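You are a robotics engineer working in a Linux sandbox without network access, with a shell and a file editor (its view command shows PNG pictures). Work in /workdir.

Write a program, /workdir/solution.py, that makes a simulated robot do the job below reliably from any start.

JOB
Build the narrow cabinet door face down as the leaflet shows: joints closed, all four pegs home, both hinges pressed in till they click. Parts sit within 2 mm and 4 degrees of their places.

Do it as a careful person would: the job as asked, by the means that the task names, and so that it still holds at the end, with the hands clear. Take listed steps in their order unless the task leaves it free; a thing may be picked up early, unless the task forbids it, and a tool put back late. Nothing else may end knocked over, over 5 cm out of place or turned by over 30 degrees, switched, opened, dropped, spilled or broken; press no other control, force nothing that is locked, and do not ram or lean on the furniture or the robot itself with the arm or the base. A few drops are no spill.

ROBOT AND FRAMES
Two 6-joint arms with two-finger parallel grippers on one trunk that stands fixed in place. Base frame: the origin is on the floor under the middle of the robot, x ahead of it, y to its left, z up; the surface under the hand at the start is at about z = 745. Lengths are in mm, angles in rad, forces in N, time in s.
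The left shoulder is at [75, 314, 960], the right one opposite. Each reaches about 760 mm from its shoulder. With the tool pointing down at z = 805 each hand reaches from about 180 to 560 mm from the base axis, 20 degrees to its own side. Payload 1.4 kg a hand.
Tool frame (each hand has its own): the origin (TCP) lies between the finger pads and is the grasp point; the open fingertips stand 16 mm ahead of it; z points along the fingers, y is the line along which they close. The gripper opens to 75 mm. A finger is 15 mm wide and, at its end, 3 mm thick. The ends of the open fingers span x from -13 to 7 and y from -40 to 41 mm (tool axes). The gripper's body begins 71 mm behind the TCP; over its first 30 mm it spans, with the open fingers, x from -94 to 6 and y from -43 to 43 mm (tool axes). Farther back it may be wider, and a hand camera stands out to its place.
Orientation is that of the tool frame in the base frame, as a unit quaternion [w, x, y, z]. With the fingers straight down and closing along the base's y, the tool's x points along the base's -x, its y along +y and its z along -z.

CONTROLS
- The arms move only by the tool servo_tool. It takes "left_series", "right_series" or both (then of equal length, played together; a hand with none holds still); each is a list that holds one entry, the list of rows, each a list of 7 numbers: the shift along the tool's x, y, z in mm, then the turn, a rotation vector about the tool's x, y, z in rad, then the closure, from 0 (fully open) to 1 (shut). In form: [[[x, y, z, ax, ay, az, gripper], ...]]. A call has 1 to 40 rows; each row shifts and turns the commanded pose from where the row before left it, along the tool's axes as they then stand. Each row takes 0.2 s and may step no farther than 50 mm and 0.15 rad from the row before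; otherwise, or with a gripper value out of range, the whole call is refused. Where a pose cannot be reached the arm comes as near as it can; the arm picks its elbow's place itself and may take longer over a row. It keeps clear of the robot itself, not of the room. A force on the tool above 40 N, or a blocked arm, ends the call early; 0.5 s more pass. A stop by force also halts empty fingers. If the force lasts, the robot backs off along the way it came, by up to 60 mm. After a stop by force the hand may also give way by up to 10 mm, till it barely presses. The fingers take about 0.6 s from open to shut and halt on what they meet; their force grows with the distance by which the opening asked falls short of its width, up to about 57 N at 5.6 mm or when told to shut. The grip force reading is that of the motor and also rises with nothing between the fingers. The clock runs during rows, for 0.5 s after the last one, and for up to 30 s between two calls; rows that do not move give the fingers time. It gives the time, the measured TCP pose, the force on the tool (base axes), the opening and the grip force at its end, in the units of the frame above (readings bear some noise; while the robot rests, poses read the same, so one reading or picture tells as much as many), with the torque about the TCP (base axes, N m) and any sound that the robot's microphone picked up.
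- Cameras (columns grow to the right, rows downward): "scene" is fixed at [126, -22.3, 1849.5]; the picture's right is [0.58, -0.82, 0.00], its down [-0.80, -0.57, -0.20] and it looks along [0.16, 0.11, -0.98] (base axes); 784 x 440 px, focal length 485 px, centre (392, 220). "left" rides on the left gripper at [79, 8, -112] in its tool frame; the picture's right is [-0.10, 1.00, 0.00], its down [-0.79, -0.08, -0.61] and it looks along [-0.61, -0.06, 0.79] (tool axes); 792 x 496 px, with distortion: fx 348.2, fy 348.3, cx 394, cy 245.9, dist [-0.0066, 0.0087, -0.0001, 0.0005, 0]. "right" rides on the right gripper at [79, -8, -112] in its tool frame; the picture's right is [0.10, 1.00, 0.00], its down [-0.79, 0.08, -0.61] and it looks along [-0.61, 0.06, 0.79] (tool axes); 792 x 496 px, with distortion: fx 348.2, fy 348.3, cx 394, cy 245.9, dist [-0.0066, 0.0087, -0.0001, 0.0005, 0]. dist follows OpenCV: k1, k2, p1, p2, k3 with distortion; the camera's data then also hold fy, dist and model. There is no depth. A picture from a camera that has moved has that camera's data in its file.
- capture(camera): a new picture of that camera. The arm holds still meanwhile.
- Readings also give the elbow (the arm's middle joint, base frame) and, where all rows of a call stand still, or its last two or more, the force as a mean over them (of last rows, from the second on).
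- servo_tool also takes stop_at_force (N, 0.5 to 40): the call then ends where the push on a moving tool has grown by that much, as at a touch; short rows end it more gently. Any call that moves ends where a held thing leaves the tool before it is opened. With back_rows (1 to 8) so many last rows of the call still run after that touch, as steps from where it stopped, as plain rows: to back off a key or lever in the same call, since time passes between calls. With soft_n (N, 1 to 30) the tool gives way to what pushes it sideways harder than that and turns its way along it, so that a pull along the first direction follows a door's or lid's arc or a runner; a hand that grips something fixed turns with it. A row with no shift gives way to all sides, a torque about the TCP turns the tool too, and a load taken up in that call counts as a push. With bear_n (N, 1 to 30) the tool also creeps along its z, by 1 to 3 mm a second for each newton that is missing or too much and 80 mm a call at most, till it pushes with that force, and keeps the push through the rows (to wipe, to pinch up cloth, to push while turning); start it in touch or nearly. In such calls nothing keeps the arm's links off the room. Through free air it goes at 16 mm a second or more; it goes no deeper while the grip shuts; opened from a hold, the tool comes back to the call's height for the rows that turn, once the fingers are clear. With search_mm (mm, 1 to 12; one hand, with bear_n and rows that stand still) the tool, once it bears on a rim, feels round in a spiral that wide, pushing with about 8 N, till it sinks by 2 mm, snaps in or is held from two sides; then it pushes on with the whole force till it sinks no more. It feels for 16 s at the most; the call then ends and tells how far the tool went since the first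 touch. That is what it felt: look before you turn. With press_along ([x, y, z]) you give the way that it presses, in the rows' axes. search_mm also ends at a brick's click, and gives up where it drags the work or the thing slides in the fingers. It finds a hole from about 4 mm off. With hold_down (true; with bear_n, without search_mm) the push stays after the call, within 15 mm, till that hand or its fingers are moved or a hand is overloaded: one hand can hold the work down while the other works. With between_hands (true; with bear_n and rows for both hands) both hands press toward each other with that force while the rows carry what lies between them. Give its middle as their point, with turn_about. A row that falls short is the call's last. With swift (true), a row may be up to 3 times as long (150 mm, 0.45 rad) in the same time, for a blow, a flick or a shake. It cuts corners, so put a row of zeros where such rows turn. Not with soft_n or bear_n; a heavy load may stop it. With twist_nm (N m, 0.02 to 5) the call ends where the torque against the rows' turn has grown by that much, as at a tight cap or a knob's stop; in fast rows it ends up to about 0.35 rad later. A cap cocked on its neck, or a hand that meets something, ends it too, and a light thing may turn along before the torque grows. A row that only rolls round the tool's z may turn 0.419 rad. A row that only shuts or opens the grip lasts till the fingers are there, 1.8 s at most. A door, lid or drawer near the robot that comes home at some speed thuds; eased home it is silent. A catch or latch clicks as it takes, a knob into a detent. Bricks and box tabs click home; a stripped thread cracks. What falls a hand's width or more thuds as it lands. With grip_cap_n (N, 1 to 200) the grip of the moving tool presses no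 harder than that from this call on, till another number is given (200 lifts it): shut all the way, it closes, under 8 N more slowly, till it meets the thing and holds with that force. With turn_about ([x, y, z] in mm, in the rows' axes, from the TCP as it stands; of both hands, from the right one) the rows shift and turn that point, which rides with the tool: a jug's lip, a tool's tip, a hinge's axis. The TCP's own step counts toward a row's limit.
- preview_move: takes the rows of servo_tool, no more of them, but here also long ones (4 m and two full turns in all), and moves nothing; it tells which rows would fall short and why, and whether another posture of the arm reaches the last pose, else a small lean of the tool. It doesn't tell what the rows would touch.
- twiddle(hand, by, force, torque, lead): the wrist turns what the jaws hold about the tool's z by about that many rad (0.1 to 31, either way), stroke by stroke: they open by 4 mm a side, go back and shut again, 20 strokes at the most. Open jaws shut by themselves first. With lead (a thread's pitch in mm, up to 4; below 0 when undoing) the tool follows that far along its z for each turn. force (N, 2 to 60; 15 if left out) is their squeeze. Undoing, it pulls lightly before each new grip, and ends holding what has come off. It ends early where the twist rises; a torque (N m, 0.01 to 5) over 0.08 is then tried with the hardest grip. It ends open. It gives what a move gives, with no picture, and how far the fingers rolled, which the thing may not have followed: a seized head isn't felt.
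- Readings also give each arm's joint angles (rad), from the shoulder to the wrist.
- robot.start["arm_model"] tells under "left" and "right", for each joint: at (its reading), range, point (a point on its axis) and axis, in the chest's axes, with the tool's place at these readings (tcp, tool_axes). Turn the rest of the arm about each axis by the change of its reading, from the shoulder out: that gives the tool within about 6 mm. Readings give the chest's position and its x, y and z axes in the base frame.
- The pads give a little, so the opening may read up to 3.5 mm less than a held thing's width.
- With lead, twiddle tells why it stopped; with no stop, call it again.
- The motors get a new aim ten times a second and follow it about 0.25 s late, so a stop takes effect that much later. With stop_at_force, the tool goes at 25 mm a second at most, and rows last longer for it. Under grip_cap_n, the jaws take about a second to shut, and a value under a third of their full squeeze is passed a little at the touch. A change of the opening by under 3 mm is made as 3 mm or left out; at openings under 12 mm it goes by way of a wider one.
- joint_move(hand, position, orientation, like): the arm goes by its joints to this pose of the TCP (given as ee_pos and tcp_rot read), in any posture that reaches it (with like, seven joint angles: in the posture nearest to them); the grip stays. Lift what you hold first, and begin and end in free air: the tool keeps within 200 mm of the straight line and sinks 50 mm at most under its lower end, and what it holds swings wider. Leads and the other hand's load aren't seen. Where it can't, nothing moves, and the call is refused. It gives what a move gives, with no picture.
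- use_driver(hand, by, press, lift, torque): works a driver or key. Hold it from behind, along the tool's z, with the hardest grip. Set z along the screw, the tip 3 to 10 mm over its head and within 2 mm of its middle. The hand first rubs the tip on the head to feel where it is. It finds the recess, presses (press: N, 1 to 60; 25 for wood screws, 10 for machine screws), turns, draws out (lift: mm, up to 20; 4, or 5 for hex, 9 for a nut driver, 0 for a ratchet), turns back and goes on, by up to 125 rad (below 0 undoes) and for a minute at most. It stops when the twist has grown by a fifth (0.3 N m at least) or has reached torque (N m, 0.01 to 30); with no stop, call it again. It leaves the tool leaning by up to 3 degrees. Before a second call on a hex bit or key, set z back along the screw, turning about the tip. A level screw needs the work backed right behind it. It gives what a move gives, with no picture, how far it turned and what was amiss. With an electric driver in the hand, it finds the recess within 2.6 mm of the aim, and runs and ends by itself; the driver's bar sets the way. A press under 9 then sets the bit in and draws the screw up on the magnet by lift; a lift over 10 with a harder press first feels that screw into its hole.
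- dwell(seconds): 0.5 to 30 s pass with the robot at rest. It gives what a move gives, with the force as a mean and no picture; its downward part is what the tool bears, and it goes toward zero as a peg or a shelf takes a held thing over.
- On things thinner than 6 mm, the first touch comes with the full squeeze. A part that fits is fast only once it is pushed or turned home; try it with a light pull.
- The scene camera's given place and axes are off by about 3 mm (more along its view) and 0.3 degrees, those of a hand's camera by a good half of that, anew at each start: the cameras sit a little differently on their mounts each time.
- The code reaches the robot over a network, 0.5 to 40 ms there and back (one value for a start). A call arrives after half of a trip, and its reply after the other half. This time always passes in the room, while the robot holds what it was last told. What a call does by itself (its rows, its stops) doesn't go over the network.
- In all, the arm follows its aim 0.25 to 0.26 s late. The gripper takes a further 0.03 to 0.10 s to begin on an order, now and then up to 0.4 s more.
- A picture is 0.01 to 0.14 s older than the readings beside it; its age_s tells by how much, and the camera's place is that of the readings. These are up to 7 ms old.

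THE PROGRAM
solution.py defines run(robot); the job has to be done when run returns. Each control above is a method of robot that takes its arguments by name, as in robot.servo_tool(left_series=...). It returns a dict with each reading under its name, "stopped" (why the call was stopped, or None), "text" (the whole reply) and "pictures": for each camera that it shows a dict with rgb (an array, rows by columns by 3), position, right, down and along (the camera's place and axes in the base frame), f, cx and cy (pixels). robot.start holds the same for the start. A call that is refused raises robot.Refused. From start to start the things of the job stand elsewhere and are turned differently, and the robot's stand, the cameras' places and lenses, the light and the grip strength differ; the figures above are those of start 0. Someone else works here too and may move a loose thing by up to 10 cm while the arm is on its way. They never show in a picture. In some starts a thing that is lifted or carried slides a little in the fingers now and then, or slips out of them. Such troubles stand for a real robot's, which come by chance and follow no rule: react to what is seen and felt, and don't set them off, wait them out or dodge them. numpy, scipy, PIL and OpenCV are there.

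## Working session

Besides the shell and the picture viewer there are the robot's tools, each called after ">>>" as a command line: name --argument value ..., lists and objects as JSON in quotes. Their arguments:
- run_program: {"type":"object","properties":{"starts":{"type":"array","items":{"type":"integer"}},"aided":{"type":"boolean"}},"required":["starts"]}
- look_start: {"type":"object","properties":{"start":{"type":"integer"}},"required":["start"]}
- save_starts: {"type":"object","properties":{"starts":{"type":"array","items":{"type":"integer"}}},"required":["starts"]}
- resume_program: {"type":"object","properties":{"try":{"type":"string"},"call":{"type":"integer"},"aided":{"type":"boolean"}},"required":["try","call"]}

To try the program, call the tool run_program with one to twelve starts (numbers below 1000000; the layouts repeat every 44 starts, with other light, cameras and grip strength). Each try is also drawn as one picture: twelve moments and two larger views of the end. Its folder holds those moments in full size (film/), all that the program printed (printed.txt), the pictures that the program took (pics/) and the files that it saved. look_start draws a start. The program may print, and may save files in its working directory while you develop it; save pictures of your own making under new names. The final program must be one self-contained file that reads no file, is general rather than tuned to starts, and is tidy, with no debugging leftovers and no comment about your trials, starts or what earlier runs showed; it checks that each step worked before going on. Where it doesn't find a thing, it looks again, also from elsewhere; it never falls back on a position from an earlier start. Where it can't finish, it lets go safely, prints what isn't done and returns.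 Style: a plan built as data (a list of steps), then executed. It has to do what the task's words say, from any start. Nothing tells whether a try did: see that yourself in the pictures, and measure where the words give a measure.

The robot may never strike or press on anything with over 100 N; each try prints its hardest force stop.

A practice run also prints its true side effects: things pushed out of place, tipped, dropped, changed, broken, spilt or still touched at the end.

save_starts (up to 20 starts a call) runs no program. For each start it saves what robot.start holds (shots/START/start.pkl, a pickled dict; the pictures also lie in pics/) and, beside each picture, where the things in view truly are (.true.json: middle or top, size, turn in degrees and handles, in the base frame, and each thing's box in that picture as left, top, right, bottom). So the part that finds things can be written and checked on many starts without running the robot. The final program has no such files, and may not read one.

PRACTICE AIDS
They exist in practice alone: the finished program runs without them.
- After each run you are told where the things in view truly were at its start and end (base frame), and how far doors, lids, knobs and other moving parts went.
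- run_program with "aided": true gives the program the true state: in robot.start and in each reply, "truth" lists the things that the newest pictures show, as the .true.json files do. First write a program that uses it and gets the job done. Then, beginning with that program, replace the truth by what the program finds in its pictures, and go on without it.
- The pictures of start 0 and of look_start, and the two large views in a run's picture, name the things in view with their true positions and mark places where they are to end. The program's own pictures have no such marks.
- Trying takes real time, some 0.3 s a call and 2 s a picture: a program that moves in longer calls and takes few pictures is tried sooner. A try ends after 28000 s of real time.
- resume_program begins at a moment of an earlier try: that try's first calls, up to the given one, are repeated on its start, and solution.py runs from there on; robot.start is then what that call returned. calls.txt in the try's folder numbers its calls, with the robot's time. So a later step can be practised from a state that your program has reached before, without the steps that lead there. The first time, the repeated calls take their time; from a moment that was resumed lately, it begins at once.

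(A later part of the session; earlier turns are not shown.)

```bash
cd /workdir; cat src/p3_vision.py src/p4_chart.py
```

```text
from p2_shapes import *
# ---------------------------------------------------------------- pictures


def camera_pose(picture):
    U, _, V = np.linalg.svd(np.c_[picture['right'], picture['down'], picture['along']])
    return pose(U @ V, picture['position'])


class View:
    """A hand camera's picture, with the places of the camera and of the hand that hides a part of it."""

    def __init__(self, picture, opening):
        self.focal = np.array([picture['f'], picture.get('fy', picture['f'])])
        self.centre = np.array([picture['cx'], picture['cy']])
        self.distortion = np.array(picture.get('dist', np.zeros(5)), float)
        self.colour = cv2.GaussianBlur(picture['rgb'].astype(np.float32), (0, 0), 0.8)
        self.grey = self.colour @ np.float32([0.3, 0.3, 0.4])
        self.tint = self.colour @ np.float32([1, 0, -1]) - self.grey * (self.colour.mean((0, 1)) @ np.float32([0.5, 0, -0.5]) / self.grey.mean())
        self.slopes = slopes(self.grey, 1.5)
        self.hand = hand_body(opening).solids[:3]
        self.camera = self.tool = np.eye(4)

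    @property
    def eye(self):
        return self.camera[:3, 3]

    def project(self, points):
        C = apply(inv(self.camera), points)
        x, y = C[..., 0] / np.maximum(C[..., 2], 1), C[..., 1] / np.maximum(C[..., 2], 1)
        k1, k2, p1, p2, k3 = self.distortion
        r = np.minimum(x * x + y * y, 2.5)
        g = 1 + r * (k1 + r * (k2 + r * k3))
        bent = [x * g + 2 * p1 * x * y + p2 * (r + 2 * x * x), y * g + p1 * (r + 2 * y * y) + 2 * p2 * x * y]
        return np.stack(bent, -1) * self.focal + self.centre

    def rays(self, pixels):
        K = np.array([[self.focal[0], 0, self.centre[0]], [0, self.focal[1], self.centre[1]], [0, 0, 1]])
        flat = cv2.undistortPoints(np.array(pixels, float).reshape(-1, 1, 2), K, self.distortion)[:, 0]
        return unit(np.c_[flat, np.ones(len(flat))] @ self.camera[:3, :3].T)

    def shows(self, points, others=(), grow=1.5):
        """Which points lie in the picture, behind neither the hand nor the other (place, solids)."""
        pixels = self.project(points)
        ok = ((pixels > 4) & (pixels < np.array(self.grey.shape[::-1]) - 5)).all(1)
        ok &= (points - self.eye) @ self.camera[:3, 2] > 15
        for T, solids in [(self.tool, self.hand), *others]:
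            local = inv(T)
            for s in solids:
                ok[ok] = ~s.hides(apply(local, self.eye), apply(local, points[ok]), grow - (solids is self.hand))
        return ok

    def sample(self, pixels, image=None):
        pixels = np.float32(pixels)
        return cv2.remap(self.grey if image is None else image, pixels[..., 0], pixels[..., 1], cv2.INTER_LINEAR,
                         borderMode=cv2.BORDER_REPLICATE)


def slopes(grey, blur, soft=3.0):
    """The gradient of a picture, with strong edges cut down to length one."""
    grey = cv2.GaussianBlur(grey, (0, 0), blur)
    G = np.stack([cv2.Sobel(grey, cv2.CV_32F, 1, 0), cv2.Sobel(grey, cv2.CV_32F, 0, 1)], -1) / 8
    return G / (np.linalg.norm(G, axis=2, keepdims=True) + soft)


def contour(view, shape, T, others=()):
    """The shape's edge points in view: indices, pixels, normals, whether these point to the light, and their share of all."""
    index, light = shape.seen_from(apply(inv(T), view.eye))
    points = apply(T, shape.edge[index])
    ok = view.shows(points, others)
    index, light, points = index[ok], light[ok], points[ok]
    pixels = view.project(points)
    along = view.project(points + 0.2 * shape.tangent[index] @ T[:3, :3].T) - pixels
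    normals = unit(along[:, ::-1] * (1, -1))
    side = ((view.project(points + 0.2 * light @ T[:3, :3].T) - pixels) * normals).sum(1)
    signed = (abs(side) > 1e-4) & (shape.bright | (shape.kind[index] == Shape.HOLE))
    return index, pixels, normals * np.where(side < 0, -1, 1)[:, None], signed, ok.sum() / max(1, len(ok))


def nearest_edges(view, pixels, normals, signed, reach):
    """For each point, how far along its normal the picture has an edge, and how clear that is."""
    steps = np.arange(-reach - 1.5, reach + 1.6, 0.5)
    line = pixels[:, None] + steps[None, :, None] * normals[:, None]
    profile, tint = view.sample(line), view.sample(line, view.tint)
    scale = np.sqrt((profile[:, 4:] + profile[:, :-4]) / 200 + 0.15)
    rise, change = (profile[:, 4:] - profile[:, :-4]) / scale, (tint[:, 4:] - tint[:, :-4]) / scale
    rise, steps = np.where(signed[:, None], np.maximum(rise, -0.25 * rise), np.hypot(rise, change)), steps[2:-2]
    middle = rise[:, 1:-1]
    peaks = (middle >= rise[:, :-2]) & (middle > rise[:, 2:])
    merit = np.where(peaks, middle / (middle + 25) * np.exp(-0.5 * (steps[1:-1] / (0.8 * reach)) ** 2), 0)
    k, rows = merit.argmax(1) + 1, np.arange(len(pixels))
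    a, b, c = rise[rows, k - 1], rise[rows, k], rise[rows, k + 1]
    offset = steps[k] + 0.25 * np.clip((a - c) / np.minimum(a - 2 * b + c, -1e-6), -2, 2)
    return offset, np.where(merit.max(1) > 0, np.clip((b - 4) / 16, 0, 1), 0)


def balance(normals):
    """Weights that give each direction of edge about the same say."""
    weights = 1 / (((normals @ normals.T) ** 16).sum(1) + 0.06 * len(normals))
    return weights / weights.sum()


class Fit:
    """A shape's place in a picture; info and pull are the curvature and the slope of the edges' evidence there.

    The score is the share of its edge points that the picture bears out; trust also asks for edges of all
    directions and for most of the shape to be in view.
    """

    def __init__(self, T, score=0.0, merit=0.0, count=0, shown=0.0, info=np.zeros((6, 6)), pull=np.zeros(6)):
        self.T, self.score, self.count, self.shown, self.info, self.pull = T, score, count, shown, info, pull
        self.trust = merit * (0.4 + 0.6 * shown)


def refine(view, shape, T, prior, spread, others=(), reaches=(7, 5, 3, 2, 2)):
    """Draws the shape from T onto the picture's edges, held to prior by the covariance spread."""
    held = np.zeros((7, 7))
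    held[:6, :6], held[6, 6] = np.linalg.inv(spread), 16.0
    bloom = 0.0
    for reach in reaches:
        index, pixels, normals, signed, shown = contour(view, shape, T, others)
        if len(index) < 12:
            return Fit(T)
        offset, strength = nearest_edges(view, pixels, normals, signed, reach)
        found = pixels + offset[:, None] * normals
        for _ in range(3):
            points = apply(T, shape.edge[index])
            pixels = view.project(points)
            moves = np.stack([((view.project(points + 0.1 * axis) - pixels) * normals).sum(1) * 10 for axis in np.eye(3)], 1)
            J = np.c_[moves, np.cross(points - T[:3, 3], moves), -1.0 * signed]
            miss = ((found - pixels) * normals).sum(1) + bloom * signed
            weight = 0.4 * strength / (1 + (miss / (0.22 * reach)) ** 2) ** 2
            H = J.T @ (J * weight[:, None])
            step = np.linalg.solve(H + held, J.T @ (weight * miss) - held @ np.r_[gap(prior, T), bloom])
            T, bloom = nudge(T, step), bloom + step[6]
    agreed = strength * np.exp(-0.5 * (miss - J @ step) ** 2 / (0.65 + 0.1 * (moves ** 2).sum(1)))
    info = H[:6, :6] - np.outer(H[:6, 6], H[6, :6]) / (H[6, 6] + held[6, 6])
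    return Fit(T, agreed.mean(), agreed @ balance(normals), len(index), shown, info, held[:6, :6] @ gap(prior, T))


def slide(view, shape, T, reach, others=(), keep=2, share=0.0):
    """The best matches, as (merit, place), of the shape shifted across the picture by up to reach pixels."""
    index, pixels, normals, signed, shown = contour(view, shape, T, others)
    if len(index) < 12 or shown < share:
        return []
    some = np.unique(np.linspace(0, len(index) - 1, 140).astype(int))
    u, v = np.round(pixels[some]).astype(int).T[:, :, None, None]
    shifts = np.arange(-reach, reach + 1, 2)
    height, width = view.grey.shape
    G = view.slopes[np.clip(v + shifts[:, None], 0, height - 1), np.clip(u + shifts, 0, width - 1)]
    n = np.float32(normals[some])[:, None, None]
    match = G[..., 0] * n[..., 0] + G[..., 1] * n[..., 1]
    merit = np.tensordot(balance(normals[some]), np.where(signed[some, None, None], np.maximum(match, 0), match) ** 2, 1)
    rows, columns = np.nonzero(merit >= cv2.dilate(merit, np.ones((5, 5))))
    middle = apply(T, shape.edge[index].mean(0))
    pixel, matches = view.project(middle), []
    for k in np.argsort(-merit[rows, columns])[:keep]:
        a, b = view.rays([pixel, pixel + (shifts[columns[k]], shifts[rows[k]])])
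        matches.append((merit[rows[k], columns[k]], pose(T[:3, :3], T[:3, 3] + (b - a) * np.linalg.norm(middle - view.eye))))
    return matches


def locate(view, shape, guesses, spread, reach, others=(), keep=3):
    """The best fit of the shape near any of the guessed places."""
    matches = [(merit, T, guess) for guess in guesses for merit, T in slide(view, shape, guess, reach, others, min(keep, 3))]
    fits = [refine(view, shape, T, guess, spread, others) for _, T, guess in sorted(matches, key=lambda m: -m[0])[:keep]]
    return max(fits, key=lambda fit: fit.score, default=Fit(guesses[0]))


def sight_mount(start, hand):
    """The camera in the tool frame, corrected by where it sees its own fingers."""
    opening = start[hand + '_opening']
    view = View(start['pictures'][hand], opening)
    view.camera, view.hand = inv(forward(hand, read_joints(start, hand))) @ camera_pose(start['pictures'][hand]), []
    fingers = Outline([(FINGER_OUTLINE + (0, opening / 2, 0)) * (1, s, 1) for s in (1, -1)])
    spread = variances(2.5, 2.5, 2.5, 0.003, 0.003, 0.003)
    fit = locate(view, fingers, [at(-0.55 * d, 0, 0.83 * d) for d in range(-6, 7, 2)], spread, 16, (), 7)
    fit = refine(view, fingers, fit.T, np.eye(4), spread, (), (3, 2))
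    return inv(fit.T) @ view.camera if fit.score > 0.5 else view.camera


def variances(*sigmas):
    return np.diag(np.square(np.array(sigmas, float)))
from p3_vision import *
# ---------------------------------------------------------------- where the arms and the things truly are

OFFSETS, WANDER, PLAY, FLEX, SAG, BASE, FLANGE = (slice(6 * k, 6 * k + 6) for k in range(7))
ARM_SIGMA = np.r_[0.02, 0.04, 0.04, 0.05, 0.04, 0.04,
                  0.0007, 0.001, 0.001, 0.0015, 0.0015, 0.0015,
                  [0.003] * 6,
                  0.04, 0.01, 0.02, 0.015, 0.03, 0.03,
                  0.01, 0.02, 0.02, 0.02, 0.01, 0.005,
                  5, 5, 7, 0.015, 0.015, 0.003,
                  2.5, 2.5, 2.5, 0.015, 0.015, 0.02]
AT_EASE = np.zeros((2, 6))
FIT_NOISE = variances(0.12, 0.12, 0.2, 0.002, 0.002, 0.001)


class Chart:
    """A Kalman filter over the errors of both arms and the places of the things that their cameras see."""

    def __init__(self, start):
        self.mount = {hand: sight_mount(start, hand) for hand in SIDE}
        self.errors = {hand: np.zeros(len(ARM_SIGMA)) for hand in SIDE}
        for errors in self.errors.values():
            errors[PLAY], errors[FLEX] = (-0.003, -0.001, -0.001, -0.001, -0.002, -0.001), (-0.14, -0.026, -0.06, -0.04, -0.11, -0.04)
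        self.slots = {hand: np.arange(len(ARM_SIGMA)) + k * len(ARM_SIGMA) for k, hand in enumerate(SIDE)}
        self.P = np.diag(np.tile(ARM_SIGMA, 2) ** 2)
        self.things = []

    def ends(self, hand):
        """The corrections at the arm's foot and at its tool."""
        x, shoulder = self.errors[hand], at(60, 300 * SIDE[hand], 960)
        return nudge(shoulder, x[BASE]) @ inv(shoulder), nudge(np.eye(4), x[FLANGE])

    def frames(self, hand, q, effort=AT_EASE):
        """The true tool and joints, and the joints' loads, at the readings q; effort is each joint's last way and its strain."""
        x, L = self.errors[hand], links(hand, q)
        out = [np.hypot(*(F[:2, 3] - L[0][:2, 3])) for F in L]
        load = np.r_[q[0] - 0.4, (out[4] - 350) / 300, (out[4] - out[2] - 200) / 300, (out[6] - out[3]) / 300, q[4], q[5] - 0.4]
        true = q + x[OFFSETS] + x[WANDER] + x[PLAY] * effort[0] + x[FLEX] * effort[1] + x[SAG] * load
        foot, flange = self.ends(hand)
        return foot @ forward(hand, true) @ flange, true, load

    def tool(self, hand, q, effort=AT_EASE):
        return self.frames(hand, q, effort)[0]

    def rough_joints(self, hand, T):
        """The readings, but for the sag, at which the tool truly is at T, which may be a stack of poses."""
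        foot, flange = self.ends(hand)
        return inverse(hand, inv(foot) @ T @ inv(flange)) - self.errors[hand][OFFSETS] - self.errors[hand][WANDER]

    def joints(self, hand, T):
        """The joint readings at which the tool truly is at T, or None."""
        q = rough = self.rough_joints(hand, T)
        if np.isnan(q).any():
            return None
        for _ in range(2):
            q = rough - self.errors[hand][SAG] * self.frames(hand, q)[2]
        return q

    def sensitivity(self, hand, q, effort, point):
        """How a point that rides with the camera moves with each error of the arm."""
        tool, true, load = self.frames(hand, q, effort)
        J = jacobian(hand, true, (point - tool[:3, 3]) @ forward(hand, true)[:3, :3])

        def rigid(origin, R):
            return np.hstack([np.vstack([R, np.zeros((3, 3))]), levers([origin] * 3, R.T, point)])

        return np.hstack([J, J, J * effort[0], J * effort[1], J * load, rigid(links(hand, q)[0], np.eye(3)),
                          rigid(tool, tool[:3, :3])])

    def travelled(self, hand, distance):
        """The part of the error that belongs to a posture fades as the arm leaves it."""
        kept, index = np.exp(-distance / 0.8 - min(0.12, 20 * distance)), self.slots[hand][WANDER]
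        self.errors[hand][WANDER] *= kept
        self.P[index] *= kept
        self.P[:, index] *= kept
        self.P[index, index] += (1 - kept ** 2) * ARM_SIGMA[WANDER] ** 2

    def doubt(self, hand):
        index = self.slots[hand][WANDER]
        self.P[index, index] += (2 * ARM_SIGMA[WANDER]) ** 2

    def put(self, thing, T, spread):
        """Forgets what was known of the thing's place."""
        if thing not in self.things:
            self.things.append(thing)
            self.slots[thing] = len(self.P) + np.arange(6)
            self.P = np.pad(self.P, (0, 6))
        index = self.slots[thing]
        thing.T = T
        self.P[index] = self.P[:, index] = 0
        self.P[np.ix_(index, index)] = spread

    def tie(self, thing, other, spread, offset=np.eye(4)):
        """Puts the thing at an offset from the other one, as uncertain as that and by spread more."""
        self.put(thing, other.T @ offset, spread)
        copy = np.eye(len(self.P))
        copy[np.ix_(self.slots[thing], self.slots[other])] = carried(other.T, thing.T)
        self.P = copy @ self.P @ copy.T

    def loosen(self, thing, spread):
        self.P[np.ix_(self.slots[thing], self.slots[thing])] += spread

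    def jolt(self, things, spread):
        """Allows for the things having moved as one, about the first of them."""
        G = np.zeros((len(self.P), 6))
        for thing in things:
            G[self.slots[thing]] = carried(things[0].T, thing.T)
        self.P += G @ spread @ G.T

    def relation(self, view, thing):
        J = np.zeros((6, len(self.P)))
        J[:, self.slots[view.arm]] = -self.sensitivity(view.arm, view.q, view.effort, thing.T[:3, 3])
        J[:, self.slots[thing]] = np.eye(6)
        return J

    def spread(self, view, thing):
        """The covariance of the thing's place as seen from this view's camera."""
        J = self.relation(view, thing)
        return J @ self.P @ J.T + FIT_NOISE

    def aim(self, view):
        view.tool = self.tool(view.arm, view.q, view.effort)
        view.camera = view.tool @ self.mount[view.arm]

    def surprise(self, view, thing, fit):
        """How many standard deviations the fit lies from what was expected."""
        S = self.spread(view, thing)
        shift = S @ np.linalg.solve(fit.info @ S + np.eye(6), fit.info @ gap(thing.T, fit.T) + fit.pull)
        return np.sqrt(shift @ np.linalg.solve(S, shift))

    def update(self, view, thing, fit):
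        seen, done = inv(view.camera) @ fit.T, np.zeros(len(self.P))
        for _ in range(3):
            J = self.relation(view, thing)
            gain = self.P @ J.T @ np.linalg.inv(fit.info @ (J @ self.P @ J.T + FIT_NOISE) + np.eye(6))
            step = gain @ (fit.info @ (gap(thing.T, view.camera @ seen) + J @ done) + fit.pull) - done
            done += step
            for hand in SIDE:
                self.errors[hand] += step[self.slots[hand]]
            for other in self.things:
                other.T = nudge(other.T, step[self.slots[other]])
            self.aim(view)
        self.P -= gain @ fit.info @ J @ self.P
        self.P = (self.P + self.P.T) / 2
```

```bash
cd /workdir; cat src/p6_shop.py
```

```text
from p5_arm import *
# ---------------------------------------------------------------- the things on the bench, and looking at them

FLAT = variances(15, 15, 0.1, 0.001, 0.001, 0.15)
LOOSE = variances(15, 15, 4, 0.08, 0.08, 0.15)
STIRRED = variances(2, 2, 0, 0, 0, 0.015)
NUDGED = variances(5, 5, 0, 0, 0, 0.04)
ROCKED = variances(0, 0, 0.7, 0.015, 0.015, 0.02)
CREEP = variances(0.1, 0.05, 0.1, 0.001, 0.003, 0.001)
SLIP = variances(4, 0.3, 4, 0.01, 0.15, 0.01)
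OVER_THE_SHOULDER = np.array([-0.45, 0.0, 1.0])
SEARCH = [(x, y, (-0.3, 0.4 * lean, 1)) for lean in (0, 1, -1) for x, y in
          ((-200, 300), (-40, 350), (90, 330), (-200, 100), (-60, 150), (-200, -100), (-60, -120), (-200, -300), (-50, -300))]
AROUND = [OVER_THE_SHOULDER, (-0.3, 0.5, 1), (-0.3, -0.5, 1), (0.1, 0, 1), (-0.8, 0, 1)]
SIGHT_LINE = unit(np.array([-0.36, 0.0, 0.93]))


class Thing:
    """A part: its shape, the ways it can rest, the ways it can be gripped, and what is known of it.

    It is joined once it has entered its joint, and has a seat, which it follows from then on, once it is fast there.
    """

    def __init__(self, name, shape, least, weight=0.0, rests=(), turns=1, grips=()):
        self.name, self.shape, self.least, self.weight = name, shape, least, weight
        self.rests, self.turns, self.grips = rests, turns, grips
        self.place, self.seat, self.known, self.missed, self.joined = np.eye(4), None, False, True, False
        self.groove, self.slack, self.snags = 0.0, None, []

    @property
    def T(self):
        return self.seat.T if self.seat else self.place

    @T.setter
    def T(self, T):
        self.place = T

    def rest_like(self, T):
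        return min((rest for rest, _ in self.rests), key=lambda rest: abs(rest[2, 2] - T[2, 2]))

    def apart(self, A, B):
        """The farthest that a corner moves from the place A to the place B, unless the thing looks the same after it."""
        corners = self.shape.corners * ((0, 0, 1) if self.shape is PEG else 1)
        twins = [B, B @ at(yaw=np.pi)] if self.shape in (RAIL, PANEL) else [B]
        return min(np.linalg.norm(apply(A, corners) - apply(T, corners), axis=1).max() for T in twins)


class Place:
    """A pose in a thing's frame, which follows whatever is learnt of that thing."""

    def __init__(self, base, offset):
        self.base, self.offset = base, offset

    @property
    def T(self):
        return self.base.T @ self.offset

    def moved(self, x=0.0, y=0.0, z=0.0):
        return Place(self.base, at(x, y, z) @ self.offset)


class Shop:
    """Both arms and all things: finds the things and moves the arms between them."""

    def __init__(self, robot, things):
        self.robot, self.things = robot, things
        self.chart = Chart(robot.start)
        self.arms = [Arm(robot, hand, self.chart) for hand in ('right', 'left')]
        self.bench = Thing('bench', BENCH, 0.3)
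        self.bench.T = at(440, 50, BOARD_Z)
        self.parked = set()

    # ---- room to move

    def resting(self, *but):
        held = [arm.load for arm in self.arms]
        return [thing for thing in self.things if thing.known and thing not in held and thing not in but]

    def obstacles(self, *but):
        fixed = [(self.bench.T, body) for body in (BENCH, LEAFLET, TABLE, BESIDE_BOARD)] + [(np.eye(4), SHELF)]
        return fixed + [(thing.T, thing.shape) for thing in self.resting(*but)]

    def clutter(self, *but):
        """The obstacles that stand up from the board and the table."""
        return [(T, FITTINGS if body is BENCH else body) for T, body in self.obstacles(*but) if body is not TABLE]

    @staticmethod
    def room(body, T, obstacles, enough=30.0):
        for place, other in obstacles:
            enough = clearance(body, T, other, place, enough) if enough > 0 else enough
        return enough

    def headroom(self, arm, q, obstacles, enough):
        tool = self.chart.tool(arm.hand, q)
        room = self.room(hand_body(arm.opening), tool, obstacles, enough)
        return self.room(arm.load.shape, tool @ arm.hold, obstacles, room) if arm.load else room

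    def sweep(self, arm, start, end):
        """Joint positions from start to end, with the tool's height changing evenly."""
        A, B = self.chart.tool(arm.hand, start), self.chart.tool(arm.hand, end)
        count = int(max(np.linalg.norm(B[:3, 3] - A[:3, 3]) / 22, abs(end - start).max() / 0.08)) + 1
        path = []
        for t in np.arange(1, count + 1) / count:
            q = start + (end - start) * t
            T = self.chart.tool(arm.hand, q)
            level = arm.joints(raised(T, A[2, 3] + t * (B[2, 3] - A[2, 3]) - T[2, 3]), 0.01)
            path.append(q if level is None or abs(level - q).max() > 0.5 else level)
        return path

    def waypoints(self, arm, goal):
        """Joint positions over and behind both ends of a move and in between, with the ends first."""
        A, B = arm.tool, self.chart.tool(arm.hand, goal)
        middle = self.chart.tool(arm.hand, (arm.q + goal) / 2)
        tools = [at(x=-back, z=up) @ T for T in (A, B) for back in (0, 50, 110) for up in (0, 25, 60, 110, 170) if back or up]
        tools += [raised(T, max(A[2, 3], B[2, 3]) - T[2, 3]) for T in (A, B)]
        tools += [pose(middle[:3, :3], (x, middle[1, 3], BOARD_Z + z)) for x in (290, 350, 420) for z in (50, 80, 130, 200)]
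        return [arm.q, goal] + [q for q in (arm.joints(T, 0.03) for T in tools) if q is not None]

    def route_costs(self, arm, nodes):
        """Short ways are cheap; an empty hand keeps high over whatever may have been moved, a full one keeps low."""
        tips = np.array([apply(self.chart.tool(arm.hand, q), FINGERTIP) for q in nodes])
        across = np.linalg.norm(tips[:, None, :2] - tips[:, :2], axis=2) + 60 * abs(np.array(nodes)[:, None] - nodes).max(2)
        height = tips[:, 2] - BOARD_Z
        dislike = np.maximum(height - 60, 0) / 40 if arm.load else np.maximum(95 - height, 0) / 12
        return 25 + abs(height[:, None] - height) + across * (1 + np.maximum(dislike[:, None], dislike))

    def travel(self, arm, goal):
        for other in self.arms:
            if other is not arm:
                self.park(other)
        self.parked.discard(arm.hand)
        self.cross(arm, goal)

    def cross(self, arm, goal, margin=14.0):
        """Moves the arm to the joints goal by the lowest way that keeps clear of everything."""
        obstacles = self.obstacles() + [(other.tool, hand_body(75)) for other in self.arms if other is not arm]
        ends = [(forward(arm.hand, q)[:3, 3], self.headroom(arm, q, obstacles, margin)) for q in (arm.q, goal)]

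        def clear(q):
            here = forward(arm.hand, q)[:3, 3]
            needed = min([margin] + [room - 1.5 + 0.2 * np.linalg.norm(here - end) for end, room in ends])
            return self.headroom(arm, q, obstacles, margin) >= needed - 1e-6

        nodes = self.waypoints(arm, goal)
        costs, legs = self.route_costs(arm, nodes), {}
        for k in range(2, len(nodes)):
            if not clear(nodes[k]):
                costs[k] = costs[:, k] = np.inf
        while True:
            length, before = dijkstra(costs, indices=0, return_predecessors=True)
            if np.isinf(length[1]):
                raise OutOfReach('no clear way for the %s arm' % arm.hand)
            way = [1]
            while way[0]:
                way.insert(0, before[way[0]])
            for a, b in zip(way, way[1:]):
                if (a, b) not in legs:
                    legs[a, b] = self.sweep(arm, nodes[a], nodes[b])
                    if not all(clear(q) for q in legs[a, b]):
                        costs[a, b] = np.inf
                        break
            else:
                return arm.follow([q for a, b in zip(way, way[1:]) for q in legs[a, b] + [nodes[b]]])

    def park(self, arm):
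        if arm.hand not in self.parked:
            self.cross(arm, inverse(arm.hand, pose(DOWN, (255, 335 * SIDE[arm.hand], 1000))))
            arm.resync()
            self.parked.add(arm.hand)

    # ---- looking

    def picture(self, arm):
        view = View(self.robot.capture(camera=arm.hand)['pictures'][arm.hand], arm.opening)
        view.arm, view.q, view.effort, view.seen = arm.hand, arm.q, arm.effort, {}
        view.load = [(arm.load, arm.hold)] if arm.load else []
        self.chart.aim(view)
        return view

    def screens(self, view, thing):
        """What may hide the thing in this view."""
        screens = [(other.T, other.shape.solids) for other in self.resting(thing) if self.in_the_way(view, other, thing)]
        screens += [(view.tool @ T, load.shape.solids) for load, T in view.load if load is not thing]
        screens += [(np.eye(4), SHELF.solids)]
        fixed = LEAFLET.solids + FITTINGS.solids * (thing is not self.bench)
        return screens + [(self.bench.T, fixed)] * self.bench.known

    @staticmethod
    def in_the_way(view, other, thing):
        if not thing.known:
            return True
        (a, ra), (b, rb) = [(apply(t.T, t.shape.middle) - view.eye, t.shape.radius) for t in (other, thing)]
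        return np.linalg.norm(unit(a) - unit(b)) < 1.5 * (ra / np.linalg.norm(a) + rb / np.linalg.norm(b)) + 0.05

    @staticmethod
    def match(view, thing, spread, screens, distance):
        """The thing's best fit within the spread around where it is expected."""
        blur = 350 * np.sqrt(np.trace(spread[:3, :3])) / distance
        if blur < 2.5 or thing.shape is BENCH:
            return refine(view, thing.shape, thing.T, thing.T, spread, screens)
        turn = 1.5 * np.sqrt(spread[5, 5])
        guesses = [nudge(thing.T, np.r_[np.zeros(5), a]) for a in ((0, -turn, turn) if turn * thing.shape.radius > 3 else (0,))]
        fit = locate(view, thing.shape, guesses, spread, int(min(3 * blur + 4, 100)), screens, 3)
        return refine(view, thing.shape, fit.T, thing.T, spread, screens, (3, 2))

    def measure(self, view, thing, wanted=True):
        """Fits a thing near where it is expected and, if it is there, learns from it."""
        spread = self.chart.spread(view, thing)
        screens = self.screens(view, thing)
        index, _, _, _, shown = contour(view, thing.shape, thing.T, screens)
        if len(index) < 25 or not wanted and len(index) < 60 and shown < 0.5:
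            return False
        distance = np.linalg.norm(apply(thing.T, thing.shape.edge[index]) - view.eye, axis=1).mean()
        fit = self.match(view, thing, spread, screens, distance)
        if fit.score < thing.least + 0.1 and thing is not self.bench and (wanted or shown > 0.4):
            moved = NUDGED + 6 * ROCKED * (thing.shape is HINGE)
            wider = self.match(view, thing, spread + moved, screens, distance)
            if wider.score > max(thing.least + 0.1, fit.score + 0.15):
                fit = wider
                self.chart.loosen(thing, moved)
        if fit.score >= thing.least + 0.1 and self.chart.surprise(view, thing, fit) > 5:
            self.chart.doubt(view.arm)
            self.chart.loosen(thing, STIRRED * (thing is not self.bench))
        if fit.score < thing.least or fit.count < 25 or self.chart.surprise(view, thing, fit) > 7:
            thing.missed |= shown > 0.4 and distance < 400
            return False
        self.chart.update(view, thing, fit)
        view.seen[thing], thing.missed = fit, False
        if thing.shape is RAIL and not thing.joined:
            self.read_groove(view, thing, screens)
        return True

    @staticmethod
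    def read_groove(view, rail, screens):
        """A rail's grooved edge has a dark band; turns the rail about if the band is on the other side."""
        side = np.sign(apply(inv(rail.T), view.eye)[1])
        points = apply(rail.T, [[(x, 26 * side, z) for x in range(-20, 21, 2)] for z in (16, 9.5, 3)])
        shown, pixels = view.shows(points.reshape(-1, 3), screens, 3).reshape(3, -1).all(0), view.project(points)
        height = np.linalg.norm(pixels[0, 10] - pixels[2, 10])
        if shown.sum() >= 8 and height >= 9:
            upper, middle, lower = np.log(np.median(view.sample(pixels)[:, shown], 1) + 1)
            rail.groove += side * min(height, 18) / 12 * np.clip((middle - (upper + lower) / 2 + 0.1) / 0.1, -1, 1)
            if rail.groove < 0:
                rail.T, rail.groove = rail.T @ at(yaw=np.pi), -rail.groove

    def measure_load(self, view, arm):
        """Fits the load in the hand, where it was or where it has slid to."""
        load, T = arm.load, view.tool @ arm.hold
        turn, screens = np.kron(np.eye(2), view.tool[:3, :3]), self.screens(view, load)
        if load.shape is PEG:
            screens += [(thing.T, thing.shape.blots) for thing in self.resting() + [self.bench] if thing.shape is not PEG]
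        spread = turn @ (load.slack + CREEP) @ turn.T
        fit = refine(view, load.shape, T, T, spread, screens, (4, 3, 2))
        wide = turn @ (load.slack + SLIP) @ turn.T
        for good, angles in ((0.75, (0, -0.12, 0.12, -0.25, 0.25)), (0.35, (-0.4, 0.4, -0.55, 0.55, -0.7, 0.7))):
            if fit.score < good:
                guesses = [view.tool @ pose(ry(a)) @ arm.hold for a in angles]
                slid = refine(view, load.shape, locate(view, load.shape, guesses, wide, 24, screens, 4).T, T, wide, screens, (3, 2))
                if slid.score > max(fit.score + 0.1, 0.45) and slid.count > 0.7 * fit.count:
                    fit, spread = slid, wide
        if fit.score > 0.3:
            arm.hold, load.T, view.seen[load] = inv(view.tool) @ fit.T, fit.T, fit
            load.slack = turn.T @ np.linalg.inv(np.linalg.inv(spread) + 0.3 * fit.info) @ turn
            view.load = [(load, arm.hold)]

    def look(self, arm, *wanted):
        """Takes a picture and measures the wanted things, and the larger things as landmarks."""
        view = self.picture(arm)
        if arm.load:
            self.measure_load(view, arm)
        marks = [thing for thing in self.resting(*wanted) if thing.shape is not PEG]
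        marks.sort(key=lambda thing: -thing.shape.radius)
        for thing in marks[:1] + [self.bench] + marks[1:] + list(wanted):
            if thing.known and not thing.seat:
                self.measure(view, thing, thing in wanted)
        if arm.load:
            arm.load.T = view.tool @ arm.hold
        return view

    def watch(self, arm, thing):
        """Looks at a thing that has just been moved; returns whether it is where it should be."""
        thing.missed = thing not in self.look(arm, thing).seen
        return not thing.missed

    def vantages(self, arms, point, distance, toward=UP, unlike=()):
        """Free tool poses, best first, from which a hand camera sees point from about the direction toward."""
        options = []
        for arm in arms:
            azimuth = np.arctan2(point[1] - 300 * SIDE[arm.hand], point[0] - 60)
            for yaw, pitch, lean in itertools.product(range(-100, 101, 20), range(-45, 46, 15), (-30, -15, 0, 15, 30)):
                R = rz(azimuth + yaw * DEG) @ ry(pitch * DEG) @ rx(lean * DEG) @ DOWN
                back = -R @ SIGHT_LINE
                cost = np.linalg.norm(back - toward) + abs(yaw) / 500 + abs(lean) / 200 + 0.15 * (arm.hand in self.parked)
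                cost += sum(max(0, 0.6 - np.linalg.norm(R - view.tool[:3, :3]) / 2) for view in unlike)
                options.append((cost, arm, pose(R, point + back * distance - R @ self.chart.mount[arm.hand][:3, 3])))
        obstacles = self.obstacles()
        for _, arm, T in sorted(options, key=lambda option: option[0]):
            eye = apply(T, self.chart.mount[arm.hand][:3, 3])
            if T[0, 3] < 200 or SHELF.solids[0].hides(eye, point[None], 5)[0]:
                continue
            q = arm.joints(T)
            if q is not None and self.headroom(arm, q, obstacles, 25) >= 25:
                yield arm, q

    def look_at(self, point, distance, *wanted, arms=None, **where):
        for arm, q in itertools.islice(self.vantages(arms or self.arms, point, distance, **where), 6):
            with contextlib.suppress(OutOfReach):
                self.travel(arm, q)
                return self.look(arm, *wanted)
        raise OutOfReach('no place to look from')

    # ---- finding

    def seeds(self, view, thing):
        """Places on and around the board at which the picture has edges that no known thing accounts for."""
        xs, ys = np.arange(-335, 190, 2.5), np.arange(-440, 490, 2.5)
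        X, Y = np.meshgrid(xs, ys, indexing='ij')
        points = apply(self.bench.T, np.stack([X, Y, 0 * X + 10], -1).reshape(-1, 3))
        pixels = view.project(points).reshape(*X.shape, 2)
        busy = view.sample(pixels, np.linalg.norm(view.slopes, axis=2)) > 0.55
        busy &= (np.linalg.norm(points - view.eye, axis=1) < 480).reshape(X.shape)
        rim = apply(self.bench.T, BOARD.corners[BOARD.corners[:, 2] == 0])
        known = np.zeros(view.grey.shape, np.uint8)
        for a, b in itertools.combinations(rim, 2):
            if np.linalg.norm(a - b) < 900:
                line = np.linspace(a, b, 60)
                cv2.polylines(known, [np.int32(view.project(line[(line - view.eye) @ view.camera[:3, 2] > 30]))], False, 1, 13)
        busy &= view.sample(pixels, known) == 0
        busy[busy] = view.shows(points[busy.ravel()], self.screens(view, thing), 5.0)
        mass = cv2.boxFilter(np.float32(busy), -1, (13, 13), normalize=False)
        seeds = []
        while mass.max() > 10 and len(seeds) < 40:
            i, j = np.unravel_index(mass.argmax(), mass.shape)
            seeds.append(apply(self.bench.T, (xs[i], ys[j], 0)))
            mass[np.hypot(X - xs[i], Y - ys[j]) < 36] = 0
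        return seeds

    def on_board(self, thing, T, margin):
        """Whether the thing, or the middle part of a long one, is over the board."""
        corners = thing.shape.middle + (thing.shape.corners - thing.shape.middle) * (0.6 if thing.shape.radius > 90 else 1)
        return BOARD.distance(apply(inv(self.bench.T) @ T, corners) * (1, 1, 0) - (0, 0, 4.5)).max() < -margin

    def settle_on(self, view, thing, fit, screens):
        """The fit and its spread, taken as resting on the board wherever the picture allows that."""
        rest = thing.rest_like(fit.T)
        level = at(*fit.T[:2, 3], BOARD_Z, yaw_of(fit.T)) @ rest
        spread = FLAT + ROCKED * (tilt_of(rest) > 0)
        if self.on_board(thing, level, 0) and np.linalg.norm(gap(level, fit.T)[3:]) < 0.12:
            flat = refine(view, thing.shape, level, level, spread + variances(0, 0, 0.6, 0.004, 0.004, 0), screens, (5, 3, 2))
            if flat.score > fit.score - 0.06:
                return at(*flat.T[:2, 3], BOARD_Z, yaw_of(flat.T)) @ rest, spread
        return fit.T, LOOSE

    def candidates(self, view, thing, seeds):
        """Fits of the thing in this view, turned every way around each seed; a long thing has one end at the seed."""
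        screens, shape, matches = self.screens(view, thing), thing.shape, []
        anchor = shape.middle + (0, (shape.high[1] - 12) * (shape.radius > 90), 0)
        for seed in seeds:
            reach = int(30 * 350 / np.linalg.norm(seed - view.eye))
            near = [(T, solids) for T, solids in screens if self.covers(view, T, solids, seed, shape.radius + anchor[1] + 40)]
            found = []
            for rest, yaws in thing.rests:
                for yaw in yaws:
                    T = at(yaw=yaw) @ rest
                    T[:2, 3] += seed[:2] - apply(T, anchor)[:2]
                    found += slide(view, shape, raised(T, BOARD_Z), reach, near, 1, 0.5)
            matches += sorted(found, key=lambda match: -match[0])[:3]
        fits, solid = [], [(T, body) for T, body in self.obstacles(thing) if body is not BESIDE_BOARD]
        for _, T in sorted(matches, key=lambda match: -match[0])[:14]:
            leans = (0, 0.22, -0.22) if shape is PLAIN_STILE and not self.on_board(thing, T, 5) else (0,)
            for turn, lean in itertools.product(np.arange(thing.turns) * np.pi, leans):
                guess = T @ pose(rz(turn) @ ry(lean))
                prior = raised(guess, thing.rest_like(T)[2, 3] + BOARD_Z - guess[2, 3])
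                fit = refine(view, shape, guess, prior, LOOSE, screens, (9, 6, 4, 3, 2, 2))
                if fit.shown > 0.5 and self.room(shape, fit.T, solid, 1) > -5:
                    fits.append(fit)
        return sorted(fits, key=lambda fit: -fit.trust)

    @staticmethod
    def covers(view, T, solids, point, radius):
        return any(s.hides(apply(inv(T), view.eye), apply(inv(T), [point]), radius)[0] for s in solids)

    def spot(self, views, thing, near=None):
        """Searches the views for a thing whose place is not known, everywhere or only near a point."""
        found, searches = [], []
        thing.known = thing.joined = False
        for view in views:
            self.chart.aim(view)
            seeds = self.seeds(view, thing)
            searches.append(([s for s in seeds if near is None or np.linalg.norm(s - near) < thing.shape.radius + 130], view))
        for seeds, view in sorted(searches, key=lambda search: -len(search[0])):
            found += [(fit.trust, view, fit) for fit in self.candidates(view, thing, seeds)[:1]]
            if found and found[-1][0] > thing.least + 0.28:
                break
        trust, view, fit = max(found, key=lambda f: f[0], default=(0, None, None))
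        if trust >= thing.least + 0.07:
            self.chart.put(thing, *self.settle_on(view, thing, fit, self.screens(view, thing)))
            thing.known, thing.groove = True, 0.0
            thing.known = self.measure(view, thing)
        thing.missed = True
        return thing.known

    def inspect(self, thing, distance=230, toward=OVER_THE_SHOULDER, unlike=()):
        return self.look_at(apply(thing.T, thing.shape.middle), distance + 0.5 * thing.shape.radius, thing, toward=unit(toward), unlike=unlike)

    def confirm(self, thing):
        """Looks closely where the thing is thought to be, until two views agree on its place there or nearby."""
        views, doubts = [], 0
        for toward in AROUND[:3] * thing.joined:
            self.chart.loosen(thing, STIRRED)
            views.append(self.inspect(thing, 250, np.array(toward), views))
            if thing in views[-1].seen:
                return True
        for toward in AROUND:
            expected, thing.known = thing.T, True
            self.chart.loosen(thing, NUDGED)
            views.append(self.inspect(thing, 250, np.array(toward), views))
            if self.spot(views[-1:], thing, apply(expected, thing.shape.middle)) and thing.apart(expected, thing.T) < 20:
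                thing.missed = False
                return True
            doubts += not thing.known
            note('unconfirmed', thing.name, thing.known, thing.apart(expected, thing.T))
            if doubts > 2:
                break
        thing.known = False
        return False

    def find(self, thing):
        """Looks for a thing where it last was, then all over the bench."""
        note('find', thing.name, thing.known)
        if thing.known and self.confirm(thing):
            return True
        for x, y, toward in SEARCH:
            with contextlib.suppress(OutOfReach):
                view = self.look_at(apply(self.bench.T, (x, y, 10)), 290, toward=unit(np.array(toward)))
                if self.spot([view], thing) and self.confirm(thing):
                    return True
        thing.missed = False
        return False
```

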